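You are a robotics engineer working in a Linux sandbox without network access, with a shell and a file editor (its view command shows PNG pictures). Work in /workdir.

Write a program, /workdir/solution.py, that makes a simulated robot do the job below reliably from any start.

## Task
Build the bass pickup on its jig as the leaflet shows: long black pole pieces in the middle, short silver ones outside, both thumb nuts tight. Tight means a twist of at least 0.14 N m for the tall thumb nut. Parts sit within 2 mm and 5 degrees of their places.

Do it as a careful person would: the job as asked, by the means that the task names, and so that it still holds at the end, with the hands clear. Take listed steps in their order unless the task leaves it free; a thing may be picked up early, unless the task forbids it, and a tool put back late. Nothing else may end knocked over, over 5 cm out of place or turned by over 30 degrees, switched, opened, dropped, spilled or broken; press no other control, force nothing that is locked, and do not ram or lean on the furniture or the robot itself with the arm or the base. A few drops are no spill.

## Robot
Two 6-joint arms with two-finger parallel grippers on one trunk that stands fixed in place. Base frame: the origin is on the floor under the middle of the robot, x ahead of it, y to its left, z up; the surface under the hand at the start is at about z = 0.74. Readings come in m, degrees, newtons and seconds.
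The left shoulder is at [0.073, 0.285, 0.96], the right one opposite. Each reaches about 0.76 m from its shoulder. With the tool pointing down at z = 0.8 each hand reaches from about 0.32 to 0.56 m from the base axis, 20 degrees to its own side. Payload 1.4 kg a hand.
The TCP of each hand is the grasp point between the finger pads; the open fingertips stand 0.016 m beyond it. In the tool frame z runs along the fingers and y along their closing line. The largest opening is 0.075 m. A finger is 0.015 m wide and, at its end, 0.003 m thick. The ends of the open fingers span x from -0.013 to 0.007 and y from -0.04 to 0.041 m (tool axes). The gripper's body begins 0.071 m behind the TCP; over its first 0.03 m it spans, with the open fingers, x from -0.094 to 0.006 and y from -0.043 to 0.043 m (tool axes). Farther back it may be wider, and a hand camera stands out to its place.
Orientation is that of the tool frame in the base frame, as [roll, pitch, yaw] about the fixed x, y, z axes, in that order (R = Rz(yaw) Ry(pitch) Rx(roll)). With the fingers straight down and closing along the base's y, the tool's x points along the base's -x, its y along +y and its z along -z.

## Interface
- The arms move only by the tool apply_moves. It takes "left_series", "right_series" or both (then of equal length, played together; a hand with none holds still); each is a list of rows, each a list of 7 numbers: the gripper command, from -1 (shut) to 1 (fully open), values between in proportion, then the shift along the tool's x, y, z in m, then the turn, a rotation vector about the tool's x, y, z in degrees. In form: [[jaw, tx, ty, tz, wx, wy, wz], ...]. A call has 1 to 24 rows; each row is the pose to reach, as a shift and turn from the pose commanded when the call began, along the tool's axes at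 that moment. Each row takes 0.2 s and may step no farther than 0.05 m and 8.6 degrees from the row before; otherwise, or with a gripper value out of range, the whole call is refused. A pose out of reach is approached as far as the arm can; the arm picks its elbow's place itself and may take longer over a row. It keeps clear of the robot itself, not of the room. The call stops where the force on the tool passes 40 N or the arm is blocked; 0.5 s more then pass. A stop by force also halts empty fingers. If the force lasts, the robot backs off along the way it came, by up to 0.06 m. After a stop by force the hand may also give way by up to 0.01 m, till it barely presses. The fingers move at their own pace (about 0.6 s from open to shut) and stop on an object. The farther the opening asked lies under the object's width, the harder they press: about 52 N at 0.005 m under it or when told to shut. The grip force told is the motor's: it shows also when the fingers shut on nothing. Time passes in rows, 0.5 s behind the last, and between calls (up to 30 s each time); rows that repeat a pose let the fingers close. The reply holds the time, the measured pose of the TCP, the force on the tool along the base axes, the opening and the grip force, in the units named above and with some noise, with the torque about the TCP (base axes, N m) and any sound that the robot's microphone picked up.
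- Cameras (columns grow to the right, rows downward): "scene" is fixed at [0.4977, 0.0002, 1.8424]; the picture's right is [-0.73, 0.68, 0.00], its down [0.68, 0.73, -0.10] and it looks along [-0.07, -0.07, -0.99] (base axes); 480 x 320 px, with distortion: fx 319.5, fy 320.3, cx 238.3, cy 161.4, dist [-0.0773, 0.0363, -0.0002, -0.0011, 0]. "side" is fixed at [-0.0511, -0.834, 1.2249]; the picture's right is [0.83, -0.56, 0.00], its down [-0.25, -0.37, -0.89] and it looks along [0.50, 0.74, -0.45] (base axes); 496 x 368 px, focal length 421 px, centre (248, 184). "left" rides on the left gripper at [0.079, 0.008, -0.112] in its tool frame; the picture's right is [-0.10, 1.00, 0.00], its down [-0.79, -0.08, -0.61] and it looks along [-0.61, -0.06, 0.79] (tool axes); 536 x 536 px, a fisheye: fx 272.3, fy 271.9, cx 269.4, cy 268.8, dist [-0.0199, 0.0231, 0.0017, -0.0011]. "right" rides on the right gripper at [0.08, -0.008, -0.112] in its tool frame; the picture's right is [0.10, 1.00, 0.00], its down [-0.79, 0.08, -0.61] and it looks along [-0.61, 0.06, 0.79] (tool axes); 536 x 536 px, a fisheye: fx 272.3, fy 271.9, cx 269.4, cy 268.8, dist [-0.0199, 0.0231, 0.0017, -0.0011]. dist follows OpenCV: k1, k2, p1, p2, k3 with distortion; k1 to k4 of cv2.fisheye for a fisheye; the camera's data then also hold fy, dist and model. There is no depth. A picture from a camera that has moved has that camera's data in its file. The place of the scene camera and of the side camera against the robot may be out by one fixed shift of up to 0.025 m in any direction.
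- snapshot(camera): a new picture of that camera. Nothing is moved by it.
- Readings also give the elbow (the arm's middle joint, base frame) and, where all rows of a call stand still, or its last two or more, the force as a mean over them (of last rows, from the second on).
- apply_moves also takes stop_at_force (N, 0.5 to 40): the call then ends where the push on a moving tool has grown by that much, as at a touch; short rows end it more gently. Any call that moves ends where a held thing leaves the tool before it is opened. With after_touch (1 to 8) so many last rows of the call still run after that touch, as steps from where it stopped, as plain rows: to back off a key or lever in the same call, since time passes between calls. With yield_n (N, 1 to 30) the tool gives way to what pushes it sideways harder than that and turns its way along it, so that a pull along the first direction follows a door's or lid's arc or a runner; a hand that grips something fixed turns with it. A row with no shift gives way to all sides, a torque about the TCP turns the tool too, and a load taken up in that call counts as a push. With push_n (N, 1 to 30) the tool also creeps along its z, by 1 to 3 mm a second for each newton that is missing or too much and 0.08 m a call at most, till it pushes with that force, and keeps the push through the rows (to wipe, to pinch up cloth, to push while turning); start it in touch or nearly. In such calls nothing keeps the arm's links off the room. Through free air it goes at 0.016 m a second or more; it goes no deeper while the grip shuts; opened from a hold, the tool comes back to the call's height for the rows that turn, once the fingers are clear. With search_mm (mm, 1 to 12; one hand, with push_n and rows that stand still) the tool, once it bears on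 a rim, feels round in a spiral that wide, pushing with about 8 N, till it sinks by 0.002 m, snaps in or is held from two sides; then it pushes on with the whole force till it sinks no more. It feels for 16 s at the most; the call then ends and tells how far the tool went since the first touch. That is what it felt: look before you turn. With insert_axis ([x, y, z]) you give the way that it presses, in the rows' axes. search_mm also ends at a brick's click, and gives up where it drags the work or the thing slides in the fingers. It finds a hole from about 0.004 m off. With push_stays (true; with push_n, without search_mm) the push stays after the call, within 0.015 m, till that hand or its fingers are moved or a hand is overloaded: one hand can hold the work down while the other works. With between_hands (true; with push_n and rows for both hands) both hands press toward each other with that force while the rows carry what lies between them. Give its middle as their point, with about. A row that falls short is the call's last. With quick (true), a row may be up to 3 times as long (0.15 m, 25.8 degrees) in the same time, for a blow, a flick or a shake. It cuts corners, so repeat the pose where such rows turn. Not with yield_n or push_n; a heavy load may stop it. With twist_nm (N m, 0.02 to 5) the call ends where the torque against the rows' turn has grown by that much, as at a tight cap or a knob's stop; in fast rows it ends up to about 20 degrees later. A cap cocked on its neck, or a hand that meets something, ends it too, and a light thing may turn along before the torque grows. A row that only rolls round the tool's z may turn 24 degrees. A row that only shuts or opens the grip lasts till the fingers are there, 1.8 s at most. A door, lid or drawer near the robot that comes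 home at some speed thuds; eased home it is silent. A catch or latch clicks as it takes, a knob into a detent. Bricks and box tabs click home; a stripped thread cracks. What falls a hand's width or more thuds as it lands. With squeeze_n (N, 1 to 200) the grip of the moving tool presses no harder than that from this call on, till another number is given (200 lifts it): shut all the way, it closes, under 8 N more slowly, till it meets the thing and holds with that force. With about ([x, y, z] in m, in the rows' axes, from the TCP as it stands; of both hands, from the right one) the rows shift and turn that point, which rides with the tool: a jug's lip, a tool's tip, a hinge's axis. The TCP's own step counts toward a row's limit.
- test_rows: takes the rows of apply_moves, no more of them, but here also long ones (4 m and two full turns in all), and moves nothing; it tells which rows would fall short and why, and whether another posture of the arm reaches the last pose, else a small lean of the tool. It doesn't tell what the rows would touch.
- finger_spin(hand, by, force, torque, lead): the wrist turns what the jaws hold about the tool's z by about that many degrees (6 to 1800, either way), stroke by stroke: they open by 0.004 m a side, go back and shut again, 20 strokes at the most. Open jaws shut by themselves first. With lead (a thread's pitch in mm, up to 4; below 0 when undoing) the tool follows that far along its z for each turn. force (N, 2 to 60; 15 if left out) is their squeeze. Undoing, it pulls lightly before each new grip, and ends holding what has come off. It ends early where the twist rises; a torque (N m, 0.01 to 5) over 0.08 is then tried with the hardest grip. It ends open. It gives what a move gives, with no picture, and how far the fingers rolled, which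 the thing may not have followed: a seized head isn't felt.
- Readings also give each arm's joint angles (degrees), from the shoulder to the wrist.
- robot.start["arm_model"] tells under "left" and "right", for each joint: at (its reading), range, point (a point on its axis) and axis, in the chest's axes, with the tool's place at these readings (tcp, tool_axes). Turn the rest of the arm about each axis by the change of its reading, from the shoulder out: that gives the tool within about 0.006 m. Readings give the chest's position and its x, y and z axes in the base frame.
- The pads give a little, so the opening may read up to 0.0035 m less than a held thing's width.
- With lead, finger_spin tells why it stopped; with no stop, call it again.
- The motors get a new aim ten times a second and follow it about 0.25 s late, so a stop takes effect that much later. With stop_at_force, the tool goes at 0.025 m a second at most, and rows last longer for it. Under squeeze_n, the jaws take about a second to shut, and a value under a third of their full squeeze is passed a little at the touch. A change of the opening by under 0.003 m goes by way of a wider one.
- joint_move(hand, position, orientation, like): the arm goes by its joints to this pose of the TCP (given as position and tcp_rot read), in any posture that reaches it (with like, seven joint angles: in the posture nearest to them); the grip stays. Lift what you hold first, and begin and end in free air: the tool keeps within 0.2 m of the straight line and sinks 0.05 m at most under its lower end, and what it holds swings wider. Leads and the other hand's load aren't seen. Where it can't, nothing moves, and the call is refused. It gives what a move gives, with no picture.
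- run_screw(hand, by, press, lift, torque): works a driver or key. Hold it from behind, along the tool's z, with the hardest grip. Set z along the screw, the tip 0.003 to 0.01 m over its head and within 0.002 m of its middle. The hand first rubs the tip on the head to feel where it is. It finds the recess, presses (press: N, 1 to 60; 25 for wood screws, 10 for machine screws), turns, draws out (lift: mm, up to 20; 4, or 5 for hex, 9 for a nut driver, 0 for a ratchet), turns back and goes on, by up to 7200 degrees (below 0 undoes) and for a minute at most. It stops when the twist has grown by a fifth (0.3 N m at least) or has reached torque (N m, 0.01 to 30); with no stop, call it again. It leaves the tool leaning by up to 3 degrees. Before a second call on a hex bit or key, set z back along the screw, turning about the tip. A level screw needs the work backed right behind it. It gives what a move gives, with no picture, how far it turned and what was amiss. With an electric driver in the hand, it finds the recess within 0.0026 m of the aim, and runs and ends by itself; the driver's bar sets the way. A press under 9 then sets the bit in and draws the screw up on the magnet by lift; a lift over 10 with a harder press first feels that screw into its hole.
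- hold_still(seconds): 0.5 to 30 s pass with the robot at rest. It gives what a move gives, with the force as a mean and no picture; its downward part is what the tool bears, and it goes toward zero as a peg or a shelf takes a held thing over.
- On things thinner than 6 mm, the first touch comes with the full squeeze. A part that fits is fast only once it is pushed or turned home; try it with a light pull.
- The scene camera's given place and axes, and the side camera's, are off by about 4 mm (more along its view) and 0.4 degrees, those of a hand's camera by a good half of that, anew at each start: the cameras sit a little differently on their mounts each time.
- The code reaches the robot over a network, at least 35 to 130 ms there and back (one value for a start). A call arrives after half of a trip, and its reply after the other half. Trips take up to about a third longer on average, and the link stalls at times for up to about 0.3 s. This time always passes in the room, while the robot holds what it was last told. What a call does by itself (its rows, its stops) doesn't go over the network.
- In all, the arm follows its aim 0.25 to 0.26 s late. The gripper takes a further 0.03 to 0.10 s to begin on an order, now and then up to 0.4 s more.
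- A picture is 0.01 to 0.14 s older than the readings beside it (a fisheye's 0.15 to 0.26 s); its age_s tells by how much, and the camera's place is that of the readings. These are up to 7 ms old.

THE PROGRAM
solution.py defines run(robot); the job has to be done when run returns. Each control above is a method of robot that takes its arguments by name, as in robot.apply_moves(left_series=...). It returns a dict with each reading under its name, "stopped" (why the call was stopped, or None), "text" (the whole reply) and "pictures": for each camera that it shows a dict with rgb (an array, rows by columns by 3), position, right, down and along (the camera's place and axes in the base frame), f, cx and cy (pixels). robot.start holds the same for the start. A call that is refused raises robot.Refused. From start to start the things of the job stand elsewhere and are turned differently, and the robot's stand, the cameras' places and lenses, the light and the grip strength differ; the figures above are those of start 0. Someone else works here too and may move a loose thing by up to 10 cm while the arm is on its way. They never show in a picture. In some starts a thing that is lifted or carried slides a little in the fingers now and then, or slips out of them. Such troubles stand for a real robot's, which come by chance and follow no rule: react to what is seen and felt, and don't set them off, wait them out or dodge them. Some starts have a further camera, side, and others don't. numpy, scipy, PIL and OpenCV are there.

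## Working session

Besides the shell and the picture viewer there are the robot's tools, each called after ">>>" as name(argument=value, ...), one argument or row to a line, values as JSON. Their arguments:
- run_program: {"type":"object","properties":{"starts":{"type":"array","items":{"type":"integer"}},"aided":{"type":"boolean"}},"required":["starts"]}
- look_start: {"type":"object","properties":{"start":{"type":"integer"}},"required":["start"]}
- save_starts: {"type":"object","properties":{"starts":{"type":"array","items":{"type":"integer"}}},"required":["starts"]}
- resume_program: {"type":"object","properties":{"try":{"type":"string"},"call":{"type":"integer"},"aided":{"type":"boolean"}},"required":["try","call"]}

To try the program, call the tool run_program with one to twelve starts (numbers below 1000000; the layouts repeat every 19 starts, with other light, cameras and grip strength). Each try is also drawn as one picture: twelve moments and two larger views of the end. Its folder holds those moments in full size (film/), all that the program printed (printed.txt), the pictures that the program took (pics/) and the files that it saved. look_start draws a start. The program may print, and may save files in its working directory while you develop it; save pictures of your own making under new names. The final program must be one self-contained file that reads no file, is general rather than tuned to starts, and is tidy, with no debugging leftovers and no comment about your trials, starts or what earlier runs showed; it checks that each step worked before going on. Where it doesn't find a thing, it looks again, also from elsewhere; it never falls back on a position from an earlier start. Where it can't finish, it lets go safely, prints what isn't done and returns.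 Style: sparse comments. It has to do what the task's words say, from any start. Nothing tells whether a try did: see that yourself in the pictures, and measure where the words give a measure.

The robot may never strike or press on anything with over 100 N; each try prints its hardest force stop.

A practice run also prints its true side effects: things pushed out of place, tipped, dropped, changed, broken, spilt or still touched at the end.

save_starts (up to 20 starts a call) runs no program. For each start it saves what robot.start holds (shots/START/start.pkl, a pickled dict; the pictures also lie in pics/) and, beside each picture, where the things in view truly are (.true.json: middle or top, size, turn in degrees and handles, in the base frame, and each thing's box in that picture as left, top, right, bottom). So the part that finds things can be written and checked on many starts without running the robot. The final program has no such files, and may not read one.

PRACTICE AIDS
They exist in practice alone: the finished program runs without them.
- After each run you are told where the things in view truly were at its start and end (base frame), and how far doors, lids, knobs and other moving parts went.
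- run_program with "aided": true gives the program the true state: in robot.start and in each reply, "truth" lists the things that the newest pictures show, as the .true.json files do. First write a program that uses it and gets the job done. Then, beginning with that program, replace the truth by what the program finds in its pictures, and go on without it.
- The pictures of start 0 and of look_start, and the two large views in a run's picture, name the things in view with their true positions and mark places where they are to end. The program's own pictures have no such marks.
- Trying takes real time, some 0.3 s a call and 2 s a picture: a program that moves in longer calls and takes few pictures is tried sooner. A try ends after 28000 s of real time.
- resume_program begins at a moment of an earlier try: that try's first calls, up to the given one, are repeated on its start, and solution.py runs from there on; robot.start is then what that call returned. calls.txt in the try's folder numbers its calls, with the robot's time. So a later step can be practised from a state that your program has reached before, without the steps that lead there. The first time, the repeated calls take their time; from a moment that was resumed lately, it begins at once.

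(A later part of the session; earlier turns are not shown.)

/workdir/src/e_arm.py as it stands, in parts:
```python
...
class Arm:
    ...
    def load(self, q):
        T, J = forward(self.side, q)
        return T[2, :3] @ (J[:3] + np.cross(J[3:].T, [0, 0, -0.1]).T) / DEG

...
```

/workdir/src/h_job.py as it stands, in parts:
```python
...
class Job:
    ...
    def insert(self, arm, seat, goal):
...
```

```bash
cd /workdir; cat src/h_job.py dev/aid.py dev/x1.py dev/x2.py dev/mk.sh dev/brief.sh
```

```text
# ---------------------------------------------------------------- the job

# Where a part sits on the plate (the plate on the jig), how far over that it first meets what guides it,
# and how well it has to be aimed there, in mm and degrees.
Seat = collections.namedtuple("Seat", "kind T entry aim twist")
SEATS = ([Seat("plate", place(z=JIG_TOP), STUD_TOP - JIG_TOP, 0.3, 0.2)]
         + [Seat("spacer", place(x, 0, PLATE_TOP, 90), PIN_TOP - PLATE_TOP, 0.3, 0.6) for x in (39.5, -39.5)]
         + [Seat("bar", place(z=PLATE_TOP), 5.9, 0.4, 0.6)]
         + [Seat("coil", place(0, y, 7.6), PIN_TOP - 7.6, 0.3, 0.3) for y in (-16, 16)]
         + [Seat("long pole", place(*p, PLATE_TOP), 18.6, 0.5, 3) for p in INNER]
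         + [Seat("short pole", place(*p, PLATE_TOP), 18.6, 0.5, 3) for p in OUTER]
         + [Seat("shell", place(z=PLATE_TOP), 18.6, 0.35, 0.2)]
         + [Seat("nut", place(*p, 4.6), STUD_TOP - JIG_TOP - 4.6, 0.4, 3) for p in STUDS])

SLID = spread(4, 0.2, 0.2, 5)
TIPPED = spread(5, 6, 8, 5)


class Job:
    def __init__(self, robot):
        self.robot, self.world = robot, World()
        self.arms = [Arm(robot, self.world, name) for name in SIDE]
        self.jig = None

    # ---- getting about

    def over(self, arm, T, height=TRAVEL):
        T = shifted(T, UP * max(0, height - T[2, 3]))
        inward = unit((shoulder(arm.side) - T[:3, 3]) * [1, 1, 0])
        for _ in range(30):
            if arm.margin(T) > 0:
                break
            T = shifted(T, inward * 0.005)
        return T

    def travel(self, arm, T, opening=None):
        """Up, across and down to T."""
        for other in self.arms:
            if other is not arm and norm(other.T[:3, 3] - self.rest(other)[:3, 3]) > 0.05:
                self.park(other)
        self.cross(arm, T, opening)

    def cross(self, arm, T, opening=None):
        if arm.T[2, 3] < TRAVEL - 0.05:
            arm.line(self.over(arm, arm.T, arm.T[2, 3] + 0.05), speed=0.6)
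        arm.go(self.over(arm, arm.T), self.over(arm, T), T, opening=opening)

    def rest(self, arm):
        return frame((0.2, -0.5 * arm.side, 0.95), downward(-50 * arm.side))

    def park(self, arm):
        self.cross(arm, self.rest(arm))

    def aimed(self, arm, point, yaw, pitch, distance):
        """The tool's frame that has the point in the free part of its camera's picture."""
        R = downward(yaw, pitch)
        spot = arm.mount.local[:3, 3] + distance * np.array([-np.sin(0.4), 0, np.cos(0.4)])
        return frame(point - R @ spot, R)

    # ---- seeing

    def look(self, arm, *things):
        view = arm.view()
        return view, [self.world.observe(view, thing) for thing in things]

    def look_at_jig(self, arm):
        """Views of the jig from several postures tell the arm's errors."""
        toward = np.degrees(np.arctan2(*(self.jig.centre - shoulder(arm.side))[1::-1]))
        for swing, pitch, distance in ((0, -10, 0.26), (-60, 0, 0.19), (-10, 25, 0.19), (60, 10, 0.19), (45, -15, 0.25)):
            for lean in range(pitch, 50, 5):
                T = self.aimed(arm, self.jig.centre, toward + swing * arm.side, lean, distance)
                if arm.margin(T) > 5 and T[2, 3] > 0.83:
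                    self.travel(arm, T)
                    self.look(arm, self.jig)
                    break

    def landmarks(self, thing):
        near = [t for t in self.world.all("jig", "tray", "rack") if norm(t.centre - thing.centre) < 0.13]
        return near

    # ---- taking

    def pick(self, thing, grip):
        arm = grip.arm
        G = grip_frame(grip.style, grip.yaw, grip.pitch)
        self.travel(arm, self.over(arm, thing.T @ G, thing.T[2, 3] + G[2, 3] + 0.06), opening=0.075)
        view, _ = self.look(arm, *self.landmarks(thing))
        self.world.observe(view, thing, SLID, TIPPED)
        arm.line(raised(thing.T @ G, 24), opening=min(grip.opening + 0.012, 0.075))
        view, _ = self.look(arm, *self.landmarks(thing))
        self.world.observe(view, thing, SLID, TIPPED)
        arm.line(raised(thing.T @ G, 3), speed=0.25, opening=grip.opening)
        self.look(arm, *self.landmarks(thing), thing)
        fine = 0.8 if grip.style.yaws is ROUND else 1.5
        arm.settle(thing.T @ G, (fine, fine, 0.8, 0.8, 0.8, 1.0))
        if grip.style.tip == 0:
            arm.line(raised(thing.T @ G, -5))
        self.look(arm, *self.landmarks(thing), thing)
        arm.grip(0.0)
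        arm.play([arm.sent] * 2)
        self.attach(arm, thing, grip)
        arm.line(raised(arm.T, 30), speed=0.3)
        view = arm.view()
        self.world.observe(view, thing, self.slip(thing))

    def slip(self, thing, shift=2.5, swing=4.0):
        """How a held thing can slide between the pads, in its own frame."""
        A = adjoint(inv(thing.local) @ frame(PAD))
        return A @ sigmas(shift, 0.1, shift, 0.2, swing, 0.2) @ A.T

    def attach(self, arm, thing, grip):
        thing.put(thing.pose, 0.0, arm)
        arm.held = thing
        G = grip_frame(grip.style, grip.yaw, grip.pitch)
        pinch = G @ frame(PAD)
        A = adjoint(pinch)
        whirl = 0.1 if grip.style.yaws is ROUND else 2
        thing.loosen(A @ sigmas(0.3, 2, 0.3, 2, 0.7, whirl) @ A.T)
        self.world.assume(arm.pose.inv() @ thing.pose @ pinch, frame(PAD), sigmas(99, 0.25, 99, 0.4, 99, 0.3))

    # ---- putting

    def base(self, seat):
        return self.jig if seat.kind == "plate" else self.world.all("plate")[0]

    def guides(self, seat):
        """The things whose edges tell where the seat is."""
        placed = [t for t in self.world.things if t.seat]
        kinds = {"bar": ("plate", "spacer"), "coil": ("plate", "spacer"), "nut": ("shell",)}.get(seat.kind, ("plate", "coil"))
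        return [self.jig] + [t for t in placed if t.kind in kinds]

    def offset(self, arm, seat, goal):
        """The held part's pose against its seat in the seat's axes, and how each joint changes that."""
        part = arm.held
        D = inv(self.base(seat).T @ goal) @ part.T
        return untwist(D) / UNITS, np.kron(np.eye(2), D[:3, :3]) @ adjoint(inv(part.local)) @ arm.J / UNITS[:, None]

    def aim(self, arm, seat, goal, shift):
        """Nudges the part over its seat, to where lowering the shoulder alone will bring it onto its guides."""
        tolerance = np.array([seat.aim, seat.aim, 1.6, 1.0, 0.8, seat.twist])
        for attempt in range(14):
            view, _ = self.look(arm, *self.guides(seat))
            self.world.observe(view, arm.held, self.slip(arm.held))
            x, J = self.offset(arm, seat, goal)
            x[:2] -= shift
            x[2] -= seat.entry
            onto = np.eye(6) - np.outer(J[:, 1], np.eye(6)[2]) / J[2, 1]
            onto[2] = np.eye(6)[2]
            miss = (np.eye(6)[2] * 2.6 - onto @ x) / tolerance
            trace("aim", x, miss)
            if np.abs(miss).max() < 1 + 0.04 * attempt:
                return x[2], J[2, 1]
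            arm.nudge(arm.best_nudge(miss, onto @ J / tolerance[:, None]))
        return x[2], J[2, 1]

    def insert(self, arm, seat, goal):
        thing, base = arm.held, self.base(seat)

        def tool(height):
            return raised(base.T @ goal, height) @ inv(thing.local)

        self.travel(arm, tool(seat.entry + 22))
        view, _ = self.look(arm, *self.guides(seat))
        self.world.observe(view, thing, self.slip(thing))
        arm.line(tool(seat.entry + 6), speed=0.25)
        checkpoint(self, arm, seat, goal)
        for attempt in range(6):
            height, rate = self.aim(arm, seat, goal, np.zeros(2))
            q = arm.q.copy()
            down = q + np.eye(6)[1] * (arm.friction[0, 1] + (height + 5) / -rate)
            arm.play([(q + down) / 2 + np.eye(6)[1] * 0.3, down, down, down])
            x, _ = self.offset(arm, seat, goal)
            trace("tap", x, x[2] - seat.entry)
            view, _ = self.look(arm, *self.guides(seat))
            self.world.observe(view, thing, self.slip(thing))
            x, _ = self.offset(arm, seat, goal)
            trace("tapped", x, x[2] - seat.entry)
            if x[2] < seat.entry - 2:
                break
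            arm.play([q - np.eye(6)[1] * (arm.friction[1, 1] + 0.1)] * 3 + [q])
        else:
            raise Stuck("the part does not go onto its guides")
        drop = max(0, 20.2 + 1 - PLATE_TOP - STYLES[thing.kind][0].tip) if "pole" in thing.kind else -2
        arm.line(tool(drop), speed=0.15)
        trace("down", self.offset(arm, seat, goal)[0])
        self.look(arm, *self.guides(seat), thing)

    def release(self, arm, opening):
        thing = arm.held
        arm.grip(opening)
        thing.put(thing.pose, spread(0.5, 0.5, 0.5, 0.5))
        arm.held = None
        arm.line(raised(arm.T, 30), speed=0.3)

    def mount(self, thing, seat):
        way = direct_way(self.world, self.arms, thing, thing.T, self.base(seat).T @ seat.T)
        if not way:
            raise Stuck("no way to take the " + thing.kind)
        _, take, put = way
        trace("way", thing.kind, take, put)
        self.pick(thing, take)
        goal = seat.T @ place(yaw=put.yaw - take.yaw)
        self.insert(take.arm, seat, goal)
        self.release(take.arm, put.opening)
        thing.put(self.base(seat).pose @ goal, spread(0.3, 0.1, 0.1, min(seat.twist * 1.5, 1)))
        view, _ = self.look(take.arm, *self.guides(seat))
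        quality = self.world.observe(view, thing)
        thing.seat = seat
        trace("seated", thing.kind, quality, untwist(inv(self.base(seat).T @ goal) @ thing.T) / UNITS)


# ================================================================ development harness
import os, pickle, time, io, traceback
np.set_printoptions(precision=2, suppress=True, linewidth=170)
CALLS = [0]; T0 = time.time(); LAST = {}; NPIC = [0]
def trace(*a):
    with open('dbg.txt', 'a') as f:
        print('%4d' % CALLS[0], *[round(float(x), 2) if isinstance(x, float) else x for x in a], file=f)
Arm.__repr__ = lambda s: s.name
Grip.__repr__ = lambda g: '<%s w%.0f p%d y%d o%.0f c%.2f>' % (g.arm.name, g.style.width, g.pitch, g.yaw, g.opening * 1e3, g.cost)
Thing.__repr__ = lambda t: '%s(%.0f,%.0f,%.1f,%.0f,%.1f)' % (t.kind, *(t.T[:2, 3] * 1e3), (t.T[2, 3] - TABLE) * 1e3, yaw_of(t.T), tilt_of(t.T))
class Spy:
    def __init__(s, robot): s.r = robot; s.start = robot.start; s.Refused = robot.Refused
    def __getattr__(s, name):
        if name.startswith('__'): raise AttributeError(name)
        f = getattr(s.r, name)
        def call(**k):
            r = f(**k); CALLS[0] += 1
            if name == 'snapshot':
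                flush(); LAST['truth'] = r.get('truth'); LAST['cam'] = k['camera']; LAST['call'] = CALLS[0]
            else:
                LAST['reply'] = r
                ex = [l for l in r['text'].split('\n') if not l.startswith(('left_', 'right_', 'chest', 'time_s', 'left joints', 'right joints'))]
                if ex or r['stopped']: trace('  !', name, r['stopped'], ex)
            return r
        return call
DRAW = []
def flush():
    if not DRAW: return
    os.makedirs('ov', exist_ok=True)
    view = DRAW[0][0]
    pickle.dump(([(kind, view.lens(apply(m.pose, m.outline.p)).astype(np.float32), getattr(m.outline, 'weight', np.zeros(len(m.outline.p))).astype(np.float16), m.quality) for _, kind, m in DRAW],
                 cv2.imencode('.jpg', view.rgb.astype(np.uint8), [1, 95])[1]), open('ov/%04d.pkl' % LAST.get('call', 0), 'wb'))
    trace('   see', LAST.get('cam'), ' '.join(LAST.pop('notes', [])))
    DRAW.clear()
_match, _observe = World.match, World.observe
def match(s, view, thing, slack=0.0):
    r = _match(s, view, thing, slack); LAST.setdefault('m', []).append(r); return r
def observe(s, view, thing, *a, **k):
    LAST['m'] = []; q = _observe(s, view, thing, *a, **k)
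    if LAST['m']:
        i = int(np.argmin([abs(m[2].quality - q) for m in LAST['m']])); seen, _, m = LAST['m'][i]
        d = untwist(inv(seen.T) @ m.pose) / UNITS
        DRAW.append((view, thing.kind, m)); LAST.setdefault('notes', []).append('%s%s:%.2f(%.1f,%.1f)' % (thing.kind.replace(' ', ''), '*' * i, q, norm(d[:3]), norm(d[3:])))
    return q
World.match, World.observe = match, observe
_trace = trace
def trace(*a):
    if DRAW and a[0] != '   see': flush()
    _trace(*a)
class Pick(pickle.Pickler):
    def persistent_id(s, o):
        if isinstance(o, Spy): return ('robot',)
        if isinstance(o, type) and globals().get(o.__name__) is o: return ('g', o.__name__)
        if isinstance(o, Shape): return ('shape', [k for k, v in SHAPES.items() if v is o][0])
        if o is ROUND: return ('g', 'ROUND')
        if isinstance(o, Seat): return ('seat', [i for i, x in enumerate(SEATS) if x is o][0])
        if isinstance(o, View): return ('none',)
def checkpoint(*state):
    os.makedirs('ck', exist_ok=True)
    for a in state[0].arms: a.reply = {k: v for k, v in a.reply.items() if k not in ('pictures', 'truth', 'arm_model')}
    with open('ck/%04d.pkl' % CALLS[0], 'wb') as f: Pick(f).dump(state)
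    trace('checkpoint')
def restore(robot, run, call):
    class U(pickle.Unpickler):
        def persistent_load(s, p): return {'robot': lambda: robot, 'g': lambda: globals()[p[1]], 'shape': lambda: SHAPES[p[1]], 'seat': lambda: SEATS[p[1]], 'none': lambda: None}[p[0]]()
    CALLS[0] = call
    return U(open('/workdir/runs/%s/ck/%04d.pkl' % (run, call), 'rb')).load()
KINDS = {'pickup base plate': 'plate', 'ferrite bar': 'bar', 'maple spacer': 'spacer', 'pickup coil': 'coil', 'short pole piece': 'short pole', 'long pole piece': 'long pole',
         'pickup shell': 'shell', 'tall thumb nut': 'nut', 'pickup parts board': 'tray', 'pole piece rack': 'rack'}
JIGS = {0: (0.505, -0.07), 4: (0.446, -0.035), 6: (0.452, 0.128), 10: (0.503, 0.025)}
def start_number(): return int(os.getcwd().split('start')[-1].split('_')[0])
def truth_things(job, truth):
    w = job.world
    job.jig = Thing(w, 'jig', frame((*JIGS[start_number() % 19], TABLE), rot('z', 90)), spread(8, 0.2, 0.05, 1.5))
    seen = {(t['name'], tuple(t['centre'])): t for t in truth}
    for t in seen.values():
        kind = KINDS[t['name']]
        T = frame((*(np.array(t['centre'][:2]) + RNG.normal(size=2) * 0.002), t['foot_top_z'][0]), rot('z', t['yaw'] + (90 if kind == 'spacer' else 0)))
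        Thing(w, kind, T, spread(4, 0.3, 0.2, 2))
    trace(w.things)
def all_truth():
    import json, glob
    return [t for f in glob.glob('/workdir/shots/%d/pics/*.true.json' % (start_number() % 19)) for t in json.load(open(f))['things']]
def guarded(f):
    def run(robot):
        try: f(Spy(robot))
        except Exception: trace(traceback.format_exc()); print(traceback.format_exc()[-600:])
        flush(); trace('cpu', time.process_time(), 'real', time.time() - T0)
    return run
@guarded
def run(robot):
    job = Job(robot)
    for arm in job.arms: trace('mount', arm.find_mount(arm.view(robot.start['pictures'][arm.name])))
    for arm in job.arms[::-1]: job.park(arm)
    truth_things(job, all_truth() + robot.snapshot(camera='scene')['truth'])
    for arm in job.arms[::-1]:
        job.look_at_jig(arm); trace(arm, arm.error, job.jig)
    for seat in SEATS[:-2]:
        checkpoint(job, seat)
        things = [t for t in job.world.all(seat.kind) if not t.seat]
        ways = [(direct_way(job.world, job.arms, t, t.T, job.base(seat).T @ seat.T), t) for t in things]
        ways = [(w[0], t) for w, t in ways if w]
        if not ways: trace('NO WAY', seat.kind); continue
        job.mount(min(ways, key=lambda x: x[0])[1], seat)
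@guarded
def run(robot):
    job = Job(robot); s = start_number()
    arm = job.arms[0 if s == 6 else 1]
    job.park(job.arms[1 if s == 6 else 0])
    T = frame((*JIGS[s], 0.83), downward(80 * arm.side, 20 if s == 10 else 5)); arm.go(raised(T, 50), T); q0 = arm.angles(T)
    F = FRICTION; d = np.array([1, 1, 1, 1, 1, 1.]); j2 = np.eye(6)[1]
    pats = {
     'a': lambda: [-(F + .8)] * 2 + [F * .7] * 3 + [0 * F],
     'b': lambda: [-(F + 1.6)] * 2 + [F * .7] * 3 + [0 * F],
     'c': lambda: [-(F + .8)] * 2 + [F] + [0 * F] * 2,
     'd': lambda: [-(F + 1.6)] * 2 + [0 * F] * 3,
     'e': lambda: [-(F + 1.6)] * 2 + [-F * .3 - .8, F * .3 - .4, F * .7, F * .7] + [0 * F],
     'f': lambda: [a * F * [1, 1, -1, 1, 1, 1] for a in [3, -2.6, 2.3, -2, 1.7, -1.4, 1.1, -.8, 0]],
     'g': lambda: [-(F + 1.6)] * 3 + [F + 1] + [0 * F] * 2,
     'h': lambda: [a * F for a in [-2.2, 2.2] * 5 + [0]],
     'i': lambda: [a * F for a in [-1.7, 1.7] * 6 + [-1.4, 1.4, -1.2, 1.2, -1, 1, 0]],
    }
    for k, p in pats.items():
        E = []
        for i in range(10):
            g = q0 + RNG.normal(size=6) * 0.15
            arm.play([g + r for r in p()]); E.append(arm.q - g)
        E = np.array(E[1:]); trace(k, 'mean', E.mean(0), 'std', E.std(0), 'tip', (E @ (arm.T[:3, :3] @ arm.J[:3]).T).std(0) * 1e3)
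#!/bin/bash
cd /workdir; cat src/*.py dev/aid.py dev/$1 > solution.py; python3 -m py_compile solution.py
#!/bin/bash
awk '/ aim /{n++;last=$0;next} / see |checkpoint/{next} {if(n){print substr(last,1,110) "  n=" n;n=0}; print substr($0,1,170)}' /workdir/runs/$1*/dbg.txt
```

View /workdir/start0/pics/000_scene.png

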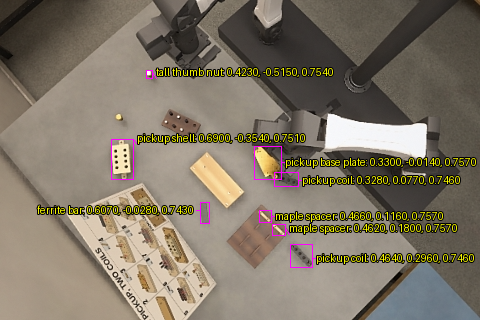

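```bash
cd /workdir; ls runs/011_start6 runs/011_start6/film runs/011_start6/ck; dev/brief.sh 011_start6 | head -80; cat tab.py; cat dev/ov.py dev/fake.py
```

```text
runs/011_start6:
calls.txt
ck
dbg.txt
film
film.png
ov
pics
printed.txt
solution.py

runs/011_start6/ck:
0012.pkl
0029.pkl
0064.pkl
0081.pkl
0116.pkl
0136.pkl
0210.pkl
0232.pkl
0244.pkl
0263.pkl
0297.pkl
0314.pkl
0326.pkl
0347.pkl

runs/011_start6/film:
00_0s.png
01_21s.png
02_46s.png
03_77s.png
04_103s.png
05_128s.png
06_162s.png
07_201s.png
08_251s.png
09_346s.png
10_460s.png
11_549s.png
   0 mount True
   0 mount True
   3 [jig(452,128,0.0,90,0.0), plate(337,249,0.0,-39,0.0), bar(351,83,0.0,75,0.0), spacer(453,329,14.0,96,0.0), coil(519,422,0.0,151,0.0), spacer(454,263,14.0,96,0.0), co
   7 right [ 0.84  0.66 -1.32 -1.79 -0.47  2.42  0.   -0.46  1.24 -0.31  1.93  0.    0.08 -0.04  0.02 -0.01  0.1   0.1 ] jig(458,130,0.0,90,0.0)
  12 left [-3.62  0.66 -1.05  4.92 -0.84 -1.01  0.   -0.59  1.14  1.08 -6.18 -0.01 -0.08  0.04 -0.01  0.03 -0.1   0.1 ] jig(434,150,-0.0,93,0.0)
  12 way plate <left w59 p5 y0 o73 c0.00> <left w59 p5 y180 o64 c0.44>
  56 aim [ 1.77  0.19  2.74  1.65 -1.16  0.06] [-3.81  3.12 -0.08 -1.31  1.2  -0.28]  n=14
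  58 tap [ 0.23  0.37 10.26  1.48 -0.56 -0.09] -4.54
  59 tapped [-0.28  0.55 10.06  1.51 -0.53 -0.06] -4.74
  60 down [ 0.03  1.36  3.45  0.32  0.14 -0.06]
  64 seated plate 0.5 [ 0.11  1.09  0.06 -0.06 -0.02 -0.03]
  64 way spacer <left w8 p5 y180 o22 c0.00> <left w8 p5 y0 o13 c0.16>
 108 aim [-0.63  0.69  2.27  1.18  2.22  0.44] [-0.81 -0.82  0.21 -1.04 -2.43 -0.73]  n=14
 110 tap [ 1.91 -0.76 12.11  0.73  1.44 -0.06] -5.29
 111 tapped [ 1.64 -0.77 12.28  0.75  1.49 -0.11] -5.12
 112 down [ 0.52 -0.39  2.13 -0.11 -0.17 -0.05]
 116 seated spacer 0.66 [ 0.49 -0.61 -0.02  0.01  0.01 -0.18]
 116 way spacer <left w8 p5 y180 o22 c0.00> <left w8 p5 y0 o13 c0.16>
 141 aim [-2.03  0.78  4.02  1.21  0.29  0.07] [ 0.85 -0.71 -0.89 -1.03  0.35 -0.12]  n=3
 142 tap [-0.86  0.34 18.32  1.05 -0.04  0.03] 0.92
 143 tapped [-1.23  0.6  18.77  1.18  0.1   0.07] 1.37
 171 aim [-1.12  0.38  2.12  1.84  0.61 -0.05] [ 0.57 -0.26  0.3  -1.74 -0.39  0.09]  n=14
 173 tap [-0.41  0.42 18.16  1.78  0.32 -0.11] 0.76
 174 tapped [-0.9   0.3  18.66  1.83  0.43 -0.09] 1.26
 202 aim [-1.54  0.6   3.07  2.17  0.51 -0.12] [ 0.63 -0.56 -0.29 -2.03 -0.1   0.2 ]  n=14
 204 tap [ 1.27 -0.13 10.14  1.84 -0.5  -0.25] -7.26
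 205 tapped [ 1.32 -0.41 10.16  1.84 -0.51 -0.26] -7.24
 206 down [ 0.59 -1.22  1.53  0.24 -0.22  0.06]
 210 seated spacer 0.76 [ 0.09 -0.42 -0.    0.    0.   -0.37]
 210 way bar <left w21 p5 y180 o35 c0.00> <left w21 p5 y0 o26 c0.11>
 237 aim [-0.29 -0.85  2.29 -0.27  0.6  -0.07] [-0.56 -0.28  0.2  -0.02 -0.56  0.11]  n=3
 238 tap [ 0.99  1.57 -0.81  0.52  0.18 -0.  ] -6.71
 239 tapped [ 0.21  0.86 -0.58  0.29 -0.13  0.11] -6.48
 240 down [ 0.29  0.86 -0.94  0.23 -0.12  0.11]
 244 seated bar 0.6 [-0.1   0.56  0.02 -0.01  0.01 -0.22]
 244 way coil <left w21 p5 y180 o35 c0.00> <left w21 p5 y0 o26 c0.03>
 290 aim [-0.7  -0.73  1.95 -0.17  0.46 -0.  ] [ 0.84 -0.2   0.4  -0.08 -0.41 -0.  ]  n=14
 291 tap [ 0.06  1.1   3.    0.57  0.03 -0.07] -8.4
 292 tapped [ 0.33  0.63  2.91  0.52  0.04 -0.04] -8.49
 293 down [ 0.03 -0.68  1.36  0.11  0.27  0.08]
 297 seated coil 0.59 [-0.28  0.63  0.06 -0.    0.03 -0.01]
 297 way coil <left w21 p35 y0 o35 c0.00> <left w21 p35 y0 o26 c0.03>
 319 aim [ 0.17  0.42  1.63 -0.41 -0.41  0.14] [ 0.06  0.86  0.61  0.63  0.44 -0.47]  n=3
 320 tap [-0.09 -0.72  7.38 -0.92 -0.29  0.14] -4.02
 321 tapped [ 0.03 -0.48  7.76 -0.85 -0.33  0.15] -3.64
 322 down [ 0.51  0.38  0.38 -0.23 -0.48  0.1 ]
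 326 seated coil 0.67 [ 0.09 -0.51  0.02 -0.03  0.01  0.04]
 326 NO WAY long pole
 326 NO WAY long pole
 326 NO WAY long pole
 326 NO WAY long pole
 326 NO WAY short pole
 326 NO WAY short pole
 326 NO WAY short pole
 326 NO WAY short pole
 326 way shell <right w59 p35 y180 o73 c0.00> <right w59 p35 y180 o64 c0.00>
 372 aim [-0.84  0.44  1.76  0.66  0.95 -0.11] [ 1.35 -0.07  0.52 -0.53 -1.04  0.57]  n=13
 373 tap [-1.02  0.54 20.49  0.69  0.98 -0.11] 1.89
 374 tapped [-0.94  0.48 20.28  0.67  0.96 -0.13] 1.68
 402 aim [ 0.93  0.34  0.78  1.36  1.17 -0.18] [-3.13 -0.45  1.14 -1.3  -1.4   0.88]  n=14
 404 tap [ 0.28 -0.97 19.1   1.21  1.54  0.02] 0.5
 405 tapped [-0.28 -0.81 19.71  1.33  1.6   0.09] 1.11
 433 aim [ 0.46 -0.35  0.28  1.97  1.71 -0.1 ] [-1.5   1.19  1.45 -1.95 -2.11  0.49]  n=14
 435 tap [ 1.61 -1.55 17.92  1.68  1.43 -0.11] -0.68
 436 tapped [ 1.88 -1.54 17.56  1.65  1.39 -0.14] -1.04
 464 aim [ 0.39  0.24  1.99  1.8   1.19 -0.08] [-2.31  0.65  0.38 -1.65 -1.31  0.38]  n=14
 466 tap [ 0.79 -0.17 16.13  1.64  1.11 -0.06] -2.47
 467 tapped [ 0.56 -0.26 16.01  1.68  1.11  0.01] -2.59
 468 down [-0.43  0.89  1.39  0.55  0.07  0.04]
 472 seated shell 0.75 [ 0.07 -0.33  0.04 -0.03 -0.06 -0.02]
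 472 cpu 150.84 real 1469.92
import json,glob,pickle,numpy as np
for s in range(19):
    T={}
    for f in glob.glob(f'shots/{s}/pics/*.true.json'):
        for t in json.load(open(f))['things']:
            T[(t['name'],tuple(t['centre']))]=t
    d=pickle.load(open(f'shots/{s}/start.pkl','rb'))
    print('start',s, 'scene',d['pictures']['scene']['position'], d['pictures']['scene']['f'], list(d['pictures']), d['left_position'], d['right_position'], d['chest position'], d['pictures']['left']['f'],d['pictures']['left']['rgb'].shape)
    for k in sorted(T):
        t=T[k]
        if 'pole' in t['name'] and abs(t['foot_top_z'][0]-0.745)<0.0015 and t['tilt']==0: continue
        print('   ',t['name'][:18].ljust(18),t['centre'],t['yaw'],t['tilt'],t['foot_top_z'][0], {k:v for k,v in t.items() if k not in('name','centre','size','yaw','tilt','foot_top_z','box')} or '')
# python3 ov.py RUN call call ... [-z zoom] [-b x0,y0,x1,y1] [-n]
import sys,pickle,glob,cv2,numpy as np
from base import grid,save
a=sys.argv[1:];run=glob.glob('/workdir/runs/'+a.pop(0)+'*')[0];k=2.5;box=None;marks=True;cols=3
while '-z' in a:i=a.index('-z');k=float(a[i+1]);del a[i:i+2]
while '-c' in a:i=a.index('-c');cols=int(a[i+1]);del a[i:i+2]
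while '-b' in a:i=a.index('-b');box=list(map(int,a[i+1].split(',')));del a[i:i+2]
if '-n' in a:a.remove('-n');marks=False
ims=[]
for c in a:
    L,j=pickle.load(open(f'{run}/ov/{int(c):04d}.pkl','rb'));im=cv2.imdecode(j,1)
    x0,y0,x1,y1=box or (165,135,375,315)
    im=cv2.resize((255*(im[y0:y1,x0:x1]/255)**.75).astype(np.uint8),None,fx=k,fy=k,interpolation=cv2.INTER_CUBIC)
    for kind,p,w,q in L if marks else []:
        for (u,v),ww in zip(p,w): cv2.circle(im,(int(((u-x0+.5)*k-.5)*16),int(((v-y0+.5)*k-.5)*16)),9,(0,255,0) if ww>.3 else (255,0,0),-1,cv2.LINE_AA,4)
    cv2.putText(im,c+' '+' '.join('%s%.2f'%(l[0][:2],l[3]) for l in L),(4,14),0,.45,(255,255,0),1,cv2.LINE_AA);ims.append(im)
save('../v/a.png',grid(ims,min(cols,len(ims))))
# offline smoke test with a perfect robot that sees nothing
import pickle,os,sys,numpy as np
s=int(sys.argv[1]);os.makedirs(f'/tmp/fake_start{s}',exist_ok=True);os.chdir(f'/tmp/fake_start{s}');os.system('rm -rf dbg.txt ck ov')
G={'__name__':'sol'};exec(open('/workdir/solution.py').read(),G);globals().update({k:v for k,v in G.items() if not k.startswith('__')})
class R:
    class Refused(Exception):pass
    def __init__(s,n):
        s.start=pickle.load(open(f'/workdir/shots/{n}/start.pkl','rb'));s.T={h:read_pose(s.start,h) for h in SIDE};s.w={h:.075 for h in SIDE};s.t=0
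    def apply_moves(s,**k):
        for h in SIDE:
            rows=k.get(h+'_series')
            if not rows:continue
            assert len(rows)<=24;prev=np.eye(4)
            for r in rows:
                T=twist(np.r_[r[1:4],np.array(r[4:])*DEG]);d=untwist(inv(prev)@T);prev=T
                assert k.get('quick') or norm(d[:3])<=.05 and norm(d[3:])<=8.6*DEG,(d,rows)
            s.T[h]=s.T[h]@T;s.w[h]=.0375*(1+rows[-1][0]);s.t+=.2*len(rows)+.6
        r={'stopped':None,'text':'time_s: 1','time_s':s.t}
        for h in SIDE:
            r[h+'_position']=s.T[h][:3,3];r[h+'_tcp_rot']=Rotation.from_matrix(s.T[h][:3,:3]).as_euler('xyz',degrees=True);r[h+'_gripper_width']=s.w[h]
            r[h+'_joint angles']=np.insert(inverse(SIDE[h],s.T[h]),2,0);r[h+'_force']=[0,0,0];r[h+'_moment']=[0,0,0]
        return r
    def snapshot(s,camera):
        p=dict(s.start['pictures'][camera])
        if camera in SIDE:p['rgb']=p['rgb']*0+100
        return {'pictures':{camera:p},'truth':[]}
r=R(s);G['run'](r);print(r.t)
```

```bash
cd /workdir; python3 tab.py | cut -c1-120 | grep -v "spacer" | head -220
```

```text
start 0 scene [4.9770e-01 2.0000e-04 1.8424e+00] 319.5 ['scene', 'right', 'left', 'side'] [0.2721, -0.0004, 0.9945] [0.2
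    ferrite bar        [0.607, -0.028, 0.743] -126.0 0 0.74 
    pickup base plate  [0.33, -0.014, 0.757] 71.0 7 0.739 
    pickup coil        [0.328, 0.077, 0.746] -64.0 0 0.74 
    pickup coil        [0.464, 0.296, 0.746] -90.0 0 0.74 
    pickup shell       [0.69, -0.354, 0.751] 54.0 0 0.74 
    short pole piece   [0.405, -0.171, 0.752] -15.0 0 0.74 
    tall thumb nut     [0.423, -0.515, 0.754] -147.0 0 0.74 
start 1 scene [0.0811 0.3584 2.0914] 396.2 ['scene', 'right', 'left', 'side'] [0.3066, 0.1291, 0.9682] [0.246, -0.4824, 
    ferrite bar        [0.653, 0.276, 0.743] 135.0 0 0.74 
    pickup base plate  [0.419, 0.369, 0.749] -103.0 0 0.74 
    pickup coil        [0.53, 0.326, 0.746] -48.0 0 0.74 
    pickup coil        [0.573, 0.041, 0.746] 85.0 0 0.74 
    pickup shell       [0.251, -0.178, 0.751] -138.0 0 0.74 
    tall thumb nut     [0.533, -0.316, 0.754] -18.0 0 0.74 
start 2 scene [ 0.4407 -0.2167  1.8156] 315.5 ['scene', 'right', 'left', 'side'] [0.2704, 0.0439, 0.9685] [0.2832, -0.17
    ferrite bar        [0.387, 0.016, 0.743] 153.0 0 0.74 
    pickup base plate  [0.36, 0.251, 0.759] -98.0 17 0.739 
    pickup coil        [0.34, 0.265, 0.746] -105.0 0 0.74 
    pickup coil        [0.484, 0.31, 0.746] 23.0 0 0.74 
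    pickup shell       [0.611, -0.241, 0.751] -45.0 0 0.74 
    tall thumb nut     [0.46, -0.397, 0.754] -59.0 0 0.74 
start 3 scene [ 0.1679 -0.048   1.8431] 358.8 ['scene', 'right', 'left', 'side'] [0.3028, 0.1383, 0.9683] [0.2792, -0.44
    ferrite bar        [0.566, 0.537, 0.743] -127.0 0 0.74 
    pickup base plate  [0.433, 0.447, 0.749] 55.0 0 0.74 
    pickup coil        [0.416, 0.12, 0.746] -8.0 0 0.74 
    pickup coil        [0.662, 0.195, 0.746] 62.0 0 0.74 
    pickup shell       [0.641, 0.03, 0.751] 93.0 0 0.74 
    tall thumb nut     [0.509, -0.225, 0.754] -174.0 0 0.74 
start 4 scene [0.5453 0.1686 1.7387] 320.4 ['scene', 'right', 'left', 'side'] [0.2711, 0.0419, 0.9682] [0.3146, -0.2373,
    ferrite bar        [0.325, -0.111, 0.743] 38.0 0 0.74 
    pickup base plate  [0.559, -0.023, 0.749] 48.0 0 0.74 
    pickup coil        [0.353, 0.247, 0.746] 63.0 0 0.74 
    pickup coil        [0.618, 0.246, 0.746] 83.0 0 0.74 
    pickup parts board [0.5, 0.175, 0.747] -90.0 0 0.74 
    pickup shell       [0.317, 0.009, 0.751] -100.0 0 0.74 
    pole piece rack    [0.563, -0.204, 0.746] -66.0 0 0.74 
    tall thumb nut     [0.405, -0.4, 0.754] -66.0 0 0.74 
    tall thumb nut     [0.45, -0.349, 0.754] -12.0 0 0.74 
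start 5 scene [ 0.6996 -0.0323  1.8731] 398.7 ['scene', 'right', 'left', 'side'] [0.3096, 0.1226, 0.9681] [0.2837, -0.17
    ferrite bar        [0.556, -0.078, 0.743] -175.0 0 0.74 
    long pole piece    [0.373, -0.052, 0.754] -10.0 0 0.74 
    pickup base plate  [0.443, 0.399, 0.749] 52.0 0 0.74 
    pickup coil        [0.294, 0.345, 0.746] 105.0 0 0.74 
    pickup coil        [0.553, 0.192, 0.746] 71.0 0 0.74 
    pickup shell       [0.59, -0.433, 0.751] -78.0 0 0.74 
    tall thumb nut     [0.604, -0.28, 0.754] 31.0 0 0.74 
start 6 scene [0.6569 0.0641 1.7833] 366.1 ['scene', 'right', 'left', 'side'] [0.3169, 0.2344, 0.9669] [0.2644, -0.0707,
    ferrite bar        [0.351, 0.084, 0.743] 75.0 0 0.74 
    pickup base plate  [0.337, 0.252, 0.749] -39.0 0 0.74 
    pickup coil        [0.516, 0.427, 0.746] 151.0 0 0.74 
    pickup coil        [0.643, 0.476, 0.746] 22.0 0 0.74 
    pickup shell       [0.537, -0.174, 0.751] -122.0 0 0.74 
    tall thumb nut     [0.291, -0.205, 0.754] -128.0 0 0.74 
start 7 scene [0.4589 0.3618 2.2169] 398.9 ['scene', 'right', 'left', 'side'] [0.2865, 0.2703, 0.9948] [0.2692, -0.0422,
    ferrite bar        [0.316, 0.37, 0.743] -7.0 0 0.74 
    pickup base plate  [0.587, 0.491, 0.749] -24.0 0 0.74 
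    pickup coil        [0.212, 0.325, 0.746] -7.0 0 0.74 
    pickup coil        [0.718, 0.471, 0.746] 9.0 0 0.74 
    pickup shell       [0.348, -0.206, 0.751] -92.0 0 0.74 
    tall thumb nut     [0.415, -0.268, 0.754] 121.0 0 0.74 
start 8 scene [0.0127 0.2664 2.0697] 398.9 ['scene', 'right', 'left', 'side'] [0.2944, 0.4097, 0.964] [0.3003, -0.2511, 
    ferrite bar        [0.621, 0.228, 0.757] 144.0 15 0.746 
    long pole piece    [0.675, -0.022, 0.754] -24.0 0 0.74 
    pickup base plate  [0.311, 0.167, 0.749] 93.0 0 0.74 
    pickup coil        [0.343, 0.096, 0.746] 39.0 0 0.74 
    pickup coil        [0.74, 0.236, 0.746] 84.0 0 0.74 
    pickup shell       [0.395, -0.105, 0.751] -179.0 0 0.74 
    tall thumb nut     [0.623, -0.305, 0.754] 143.0 0 0.74 
start 9 scene [0.096  0.0714 2.1656] 398.9 ['scene', 'right', 'left', 'side'] [0.3101, 0.2455, 1.0223] [0.2902, -0.4224,
    ferrite bar        [0.426, 0.195, 0.743] 7.0 0 0.74 
    long pole piece    [0.525, -0.196, 0.754] 33.0 0 0.74 
    pickup base plate  [0.459, 0.443, 0.749] -77.0 0 0.74 
    pickup coil        [0.324, 0.416, 0.746] -94.0 0 0.74 
    pickup coil        [0.366, 0.093, 0.746] -148.0 0 0.74 
    pickup shell       [0.612, -0.053, 0.751] 69.0 0 0.74 
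    tall thumb nut     [0.346, -0.222, 0.754] -65.0 0 0.74 
start 10 scene [ 0.6951 -0.1625  1.7149] 341.6 ['scene', 'right', 'left', 'side'] [0.2733, 0.0127, 0.9689] [0.3426, -0.2
    ferrite bar        [0.371, 0.289, 0.743] -123.0 0 0.74 
    pickup base plate  [0.368, -0.003, 0.762] 148.0 0 0.753 
    pickup coil        [0.341, -0.009, 0.747] -147.0 0 0.74 
    pickup coil        [0.639, 0.048, 0.746] 24.0 0 0.74 
    pickup shell       [0.57, -0.156, 0.751] -107.0 0 0.74 
    tall thumb nut     [0.431, -0.325, 0.754] -138.0 0 0.74 
start 11 scene [0.618  0.1509 1.8122] 313.4 ['scene', 'right', 'left', 'side'] [0.2549, 0.1035, 1.0224] [0.3447, -0.1913
    ferrite bar        [0.65, -0.083, 0.743] -89.0 0 0.74 
    long pole piece    [0.419, 0.005, 0.754] -9.0 0 0.74 
    pickup base plate  [0.533, 0.456, 0.749] 113.0 0 0.74 
    pickup coil        [0.398, 0.168, 0.746] 78.0 0 0.74 
    pickup coil        [0.572, 0.065, 0.746] -113.0 0 0.74 
    pickup shell       [0.602, -0.234, 0.751] -75.0 0 0.74 
    tall thumb nut     [0.42, -0.339, 0.754] 50.0 0 0.74 
start 12 scene [0.548  0.2034 1.7581] 295.2 ['scene', 'right', 'left', 'side'] [0.2644, 0.0647, 0.9686] [0.3492, -0.2997
    ferrite bar        [0.333, 0.341, 0.743] -16.0 0 0.74 
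    pickup base plate  [0.575, 0.326, 0.749] 100.0 0 0.74 
    pickup coil        [0.293, 0.205, 0.746] -128.0 0 0.74 
    pickup coil        [0.314, 0.028, 0.746] -101.0 0 0.74 
    pickup shell       [0.337, -0.191, 0.751] -128.0 0 0.74 
    tall thumb nut     [0.443, -0.355, 0.754] -5.0 0 0.74 
start 13 scene [0.4534 0.1631 1.8659] 283.5 ['scene', 'right', 'left', 'side'] [0.3136, 0.1104, 0.9672] [0.2623, -0.4655
    ferrite bar        [0.616, -0.017, 0.743] -9.0 0 0.74 
    pickup base plate  [0.408, 0.235, 0.749] -95.0 0 0.74 
    pickup coil        [0.382, 0.476, 0.746] -47.0 0 0.74 
    pickup coil        [0.653, 0.389, 0.746] 156.0 0 0.74 
    pickup shell       [0.461, -0.321, 0.751] 158.0 0 0.74 
    tall thumb nut     [0.364, -0.227, 0.754] -53.0 0 0.74 
start 14 scene [0.5373 0.1518 1.8939] 343.7 ['scene', 'right', 'left', 'side'] [0.2869, 0.1707, 1.0026] [0.309, -0.1218,
    ferrite bar        [0.641, 0.414, 0.743] 66.0 0 0.74 
    pickup base plate  [0.404, 0.117, 0.749] -136.0 0 0.74 
    pickup coil        [0.365, 0.5, 0.746] 59.0 0 0.74 
    pickup coil        [0.492, 0.602, 0.746] -156.0 0 0.74 
    pickup shell       [0.541, -0.295, 0.751] -66.0 0 0.74 
    tall thumb nut     [0.329, -0.275, 0.754] 25.0 0 0.74 
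start 15 scene [0.6823 0.0302 1.8101] 341.5 ['scene', 'right', 'left', 'side'] [0.3079, 0.127, 1.0085] [0.2992, -0.147, 
    ferrite bar        [0.311, 0.045, 0.743] 129.0 0 0.74 
    pickup base plate  [0.569, 0.419, 0.749] -125.0 0 0.74 
    pickup coil        [0.382, 0.21, 0.746] 33.0 0 0.74 
    pickup coil        [0.424, 0.391, 0.746] 124.0 0 0.74 
    pickup shell       [0.585, -0.098, 0.751] -146.0 0 0.74 
    short pole piece   [0.306, -0.165, 0.745] -20.0 90 0.739 
    tall thumb nut     [0.474, -0.314, 0.754] 66.0 0 0.74 
start 16 scene [0.7443 0.1912 2.1098] 398.9 ['scene', 'right', 'left', 'side'] [0.322, 0.0933, 0.9679] [0.3319, -0.2117,
    ferrite bar        [0.336, -0.03, 0.743] -165.0 0 0.74 
    pickup base plate  [0.636, 0.289, 0.763] -85.0 21 0.741 
    pickup coil        [0.298, 0.152, 0.746] -39.0 0 0.74 
    pickup coil        [0.615, 0.369, 0.746] -19.0 0 0.74 
    pickup shell       [0.591, 0.025, 0.751] 145.0 0 0.74 
    tall thumb nut     [0.389, -0.38, 0.754] 34.0 0 0.74 
start 17 scene [ 0.7662 -0.2001  2.1036] 398.9 ['scene', 'right', 'left', 'side'] [0.2731, 0.0154, 0.9688] [0.3077, -0.2
    ferrite bar        [0.559, -0.11, 0.743] 56.0 0 0.74 
    pickup base plate  [0.599, 0.046, 0.753] -93.0 8 0.74 
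    pickup coil        [0.267, 0.072, 0.746] -172.0 0 0.74 
    pickup coil        [0.412, 0.238, 0.746] -8.0 0 0.74 
    pickup shell       [0.565, -0.391, 0.751] -69.0 0 0.74 
    tall thumb nut     [0.269, -0.404, 0.754] -151.0 0 0.74 
start 18 scene [ 0.1027 -0.0559  1.864 ] 398.9 ['scene', 'right', 'left', 'side'] [0.2725, 0.0288, 0.969] [0.3316, -0.29
    ferrite bar        [0.32, -0.051, 0.743] -34.0 0 0.74 
    pickup base plate  [0.546, 0.345, 0.749] 88.0 0 0.74 
    pickup coil        [0.251, 0.13, 0.746] 3.0 0 0.74 
    pickup coil        [0.337, 0.299, 0.746] 178.0 0 0.74 
    pickup shell       [0.564, -0.228, 0.751] -51.0 0 0.74 
    tall thumb nut     [0.623, -0.504, 0.754] 137.0 0 0.74 
```

View /workdir/runs/011_start6/film.png

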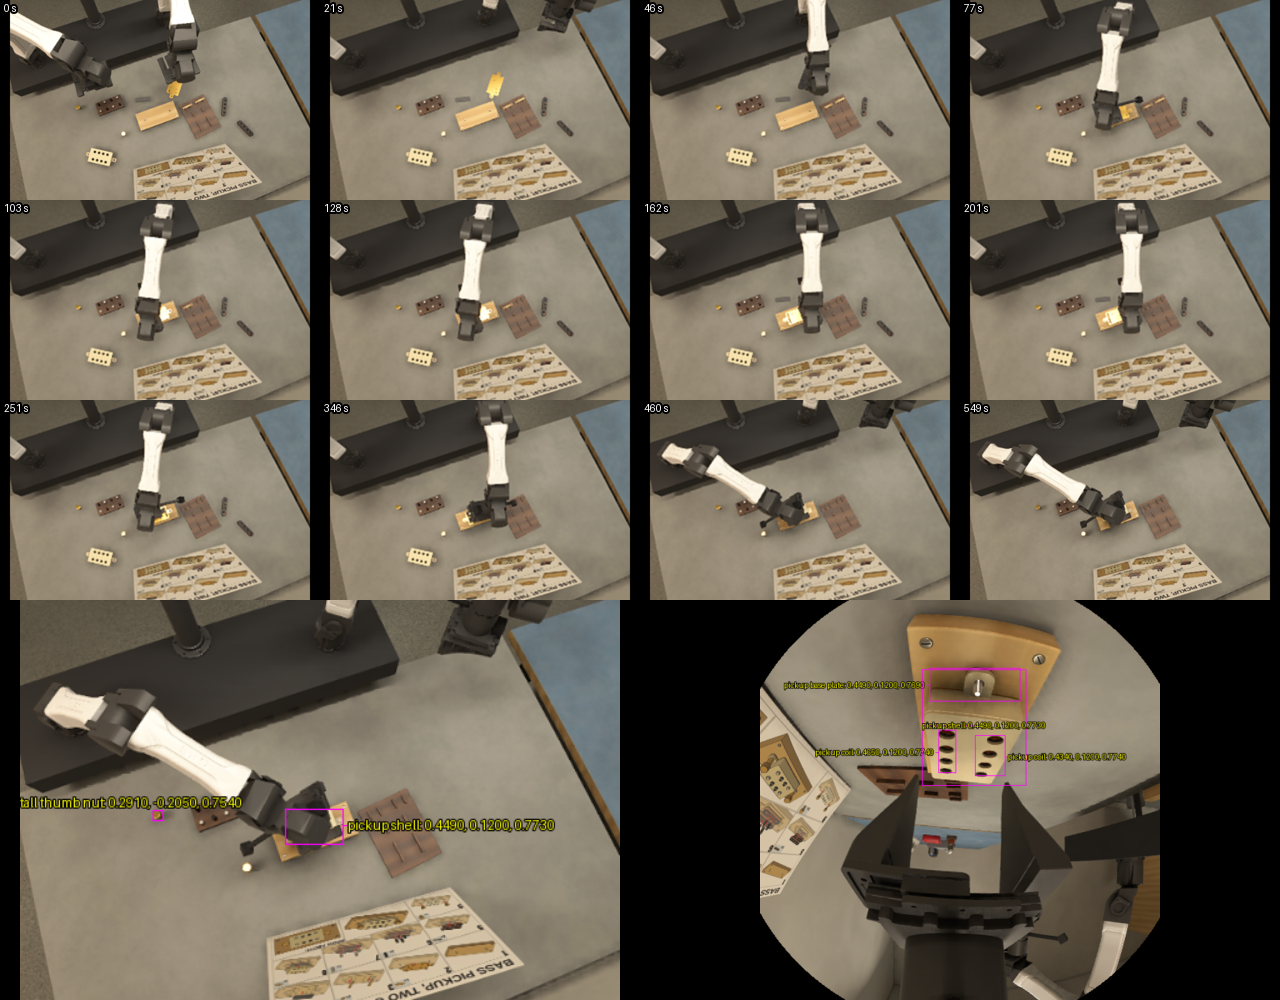

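```bash
cd /workdir; cat dev/base.py | head -40; python3 -c "
import sys; sys.path.insert(0,'dev')
import cv2,numpy as np,pickle
ims=[pickle.load(open(f'shots/{s}/start.pkl','rb'))['pictures']['scene']['rgb'] for s in (1,3,5,7,8,9,12,14,16)]
ims=[cv2.resize(i,(480,320)) for i in ims]
g=np.vstack([np.hstack(ims[i:i+3]) for i in (0,3,6)])
cv2.imwrite('v/a.png',g[...,::-1])
"
```

```text
import numpy as np, cv2, json, pickle, glob
from scipy.spatial.transform import Rotation as Rot
np.set_printoptions(precision=4,suppress=True,linewidth=160)
def loadpic(f):
    c=json.load(open(f.replace('.png','.json'))); c['rgb']=cv2.imread(f)[...,::-1].copy(); return c
def camT(c):
    R=np.array([c['right'],c['down'],c['along']],float).T
    u,_,vt=np.linalg.svd(R); T=np.eye(4);T[:3,:3]=u@vt;T[:3,3]=c['position'];return T
def projc(c,P):
    x,y,z=P[...,0],P[...,1],P[...,2]
    fx=c['f'];fy=c.get('fy',fx);d=c.get('dist',[0]*5)
    if c.get('model')=='fisheye':
        r=np.hypot(x,y)+1e-12; th=np.arctan2(r,z); t2=th*th
        k=th*(1+t2*(d[0]+t2*(d[1]+t2*(d[2]+t2*d[3]))))/r
        u,v=x*k,y*k
    else:
        a,b=x/z,y/z;r2=a*a+b*b;k=1+r2*(d[0]+r2*(d[1]+r2*d[4]))
        u=a*k+2*d[2]*a*b+d[3]*(r2+2*a*a);v=b*k+d[2]*(r2+2*b*b)+2*d[3]*a*b
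    return np.stack([fx*u+c['cx'],fy*v+c['cy']],-1)
def proj(c,P,T=None):
    T=camT(c) if T is None else T
    return projc(c,(np.asarray(P,float)-T[:3,3])@T[:3,:3])
def ortho(c,z,x0,x1,y0,y1,res,T=None):
    xs=np.arange(x1,x0,-res);ys=np.arange(y1,y0,-res)
    X,Y=np.meshgrid(xs,ys,indexing='ij');uv=proj(c,np.stack([X,Y,X*0+z],-1),T).astype(np.float32)
    return cv2.remap(c['rgb'],uv[...,0],uv[...,1],cv2.INTER_CUBIC)
def save(f,im): cv2.imwrite(f,np.ascontiguousarray(im[...,::-1]))
def grid(ims,cols):
    h=max(i.shape[0] for i in ims); w=max(i.shape[1] for i in ims)
    rows=(len(ims)+cols-1)//cols
    M=np.zeros((rows*h,cols*w,3),np.uint8)
    for k,i in enumerate(ims): M[k//cols*h:k//cols*h+i.shape[0],k%cols*w:k%cols*w+i.shape[1]]=i
    return M
```

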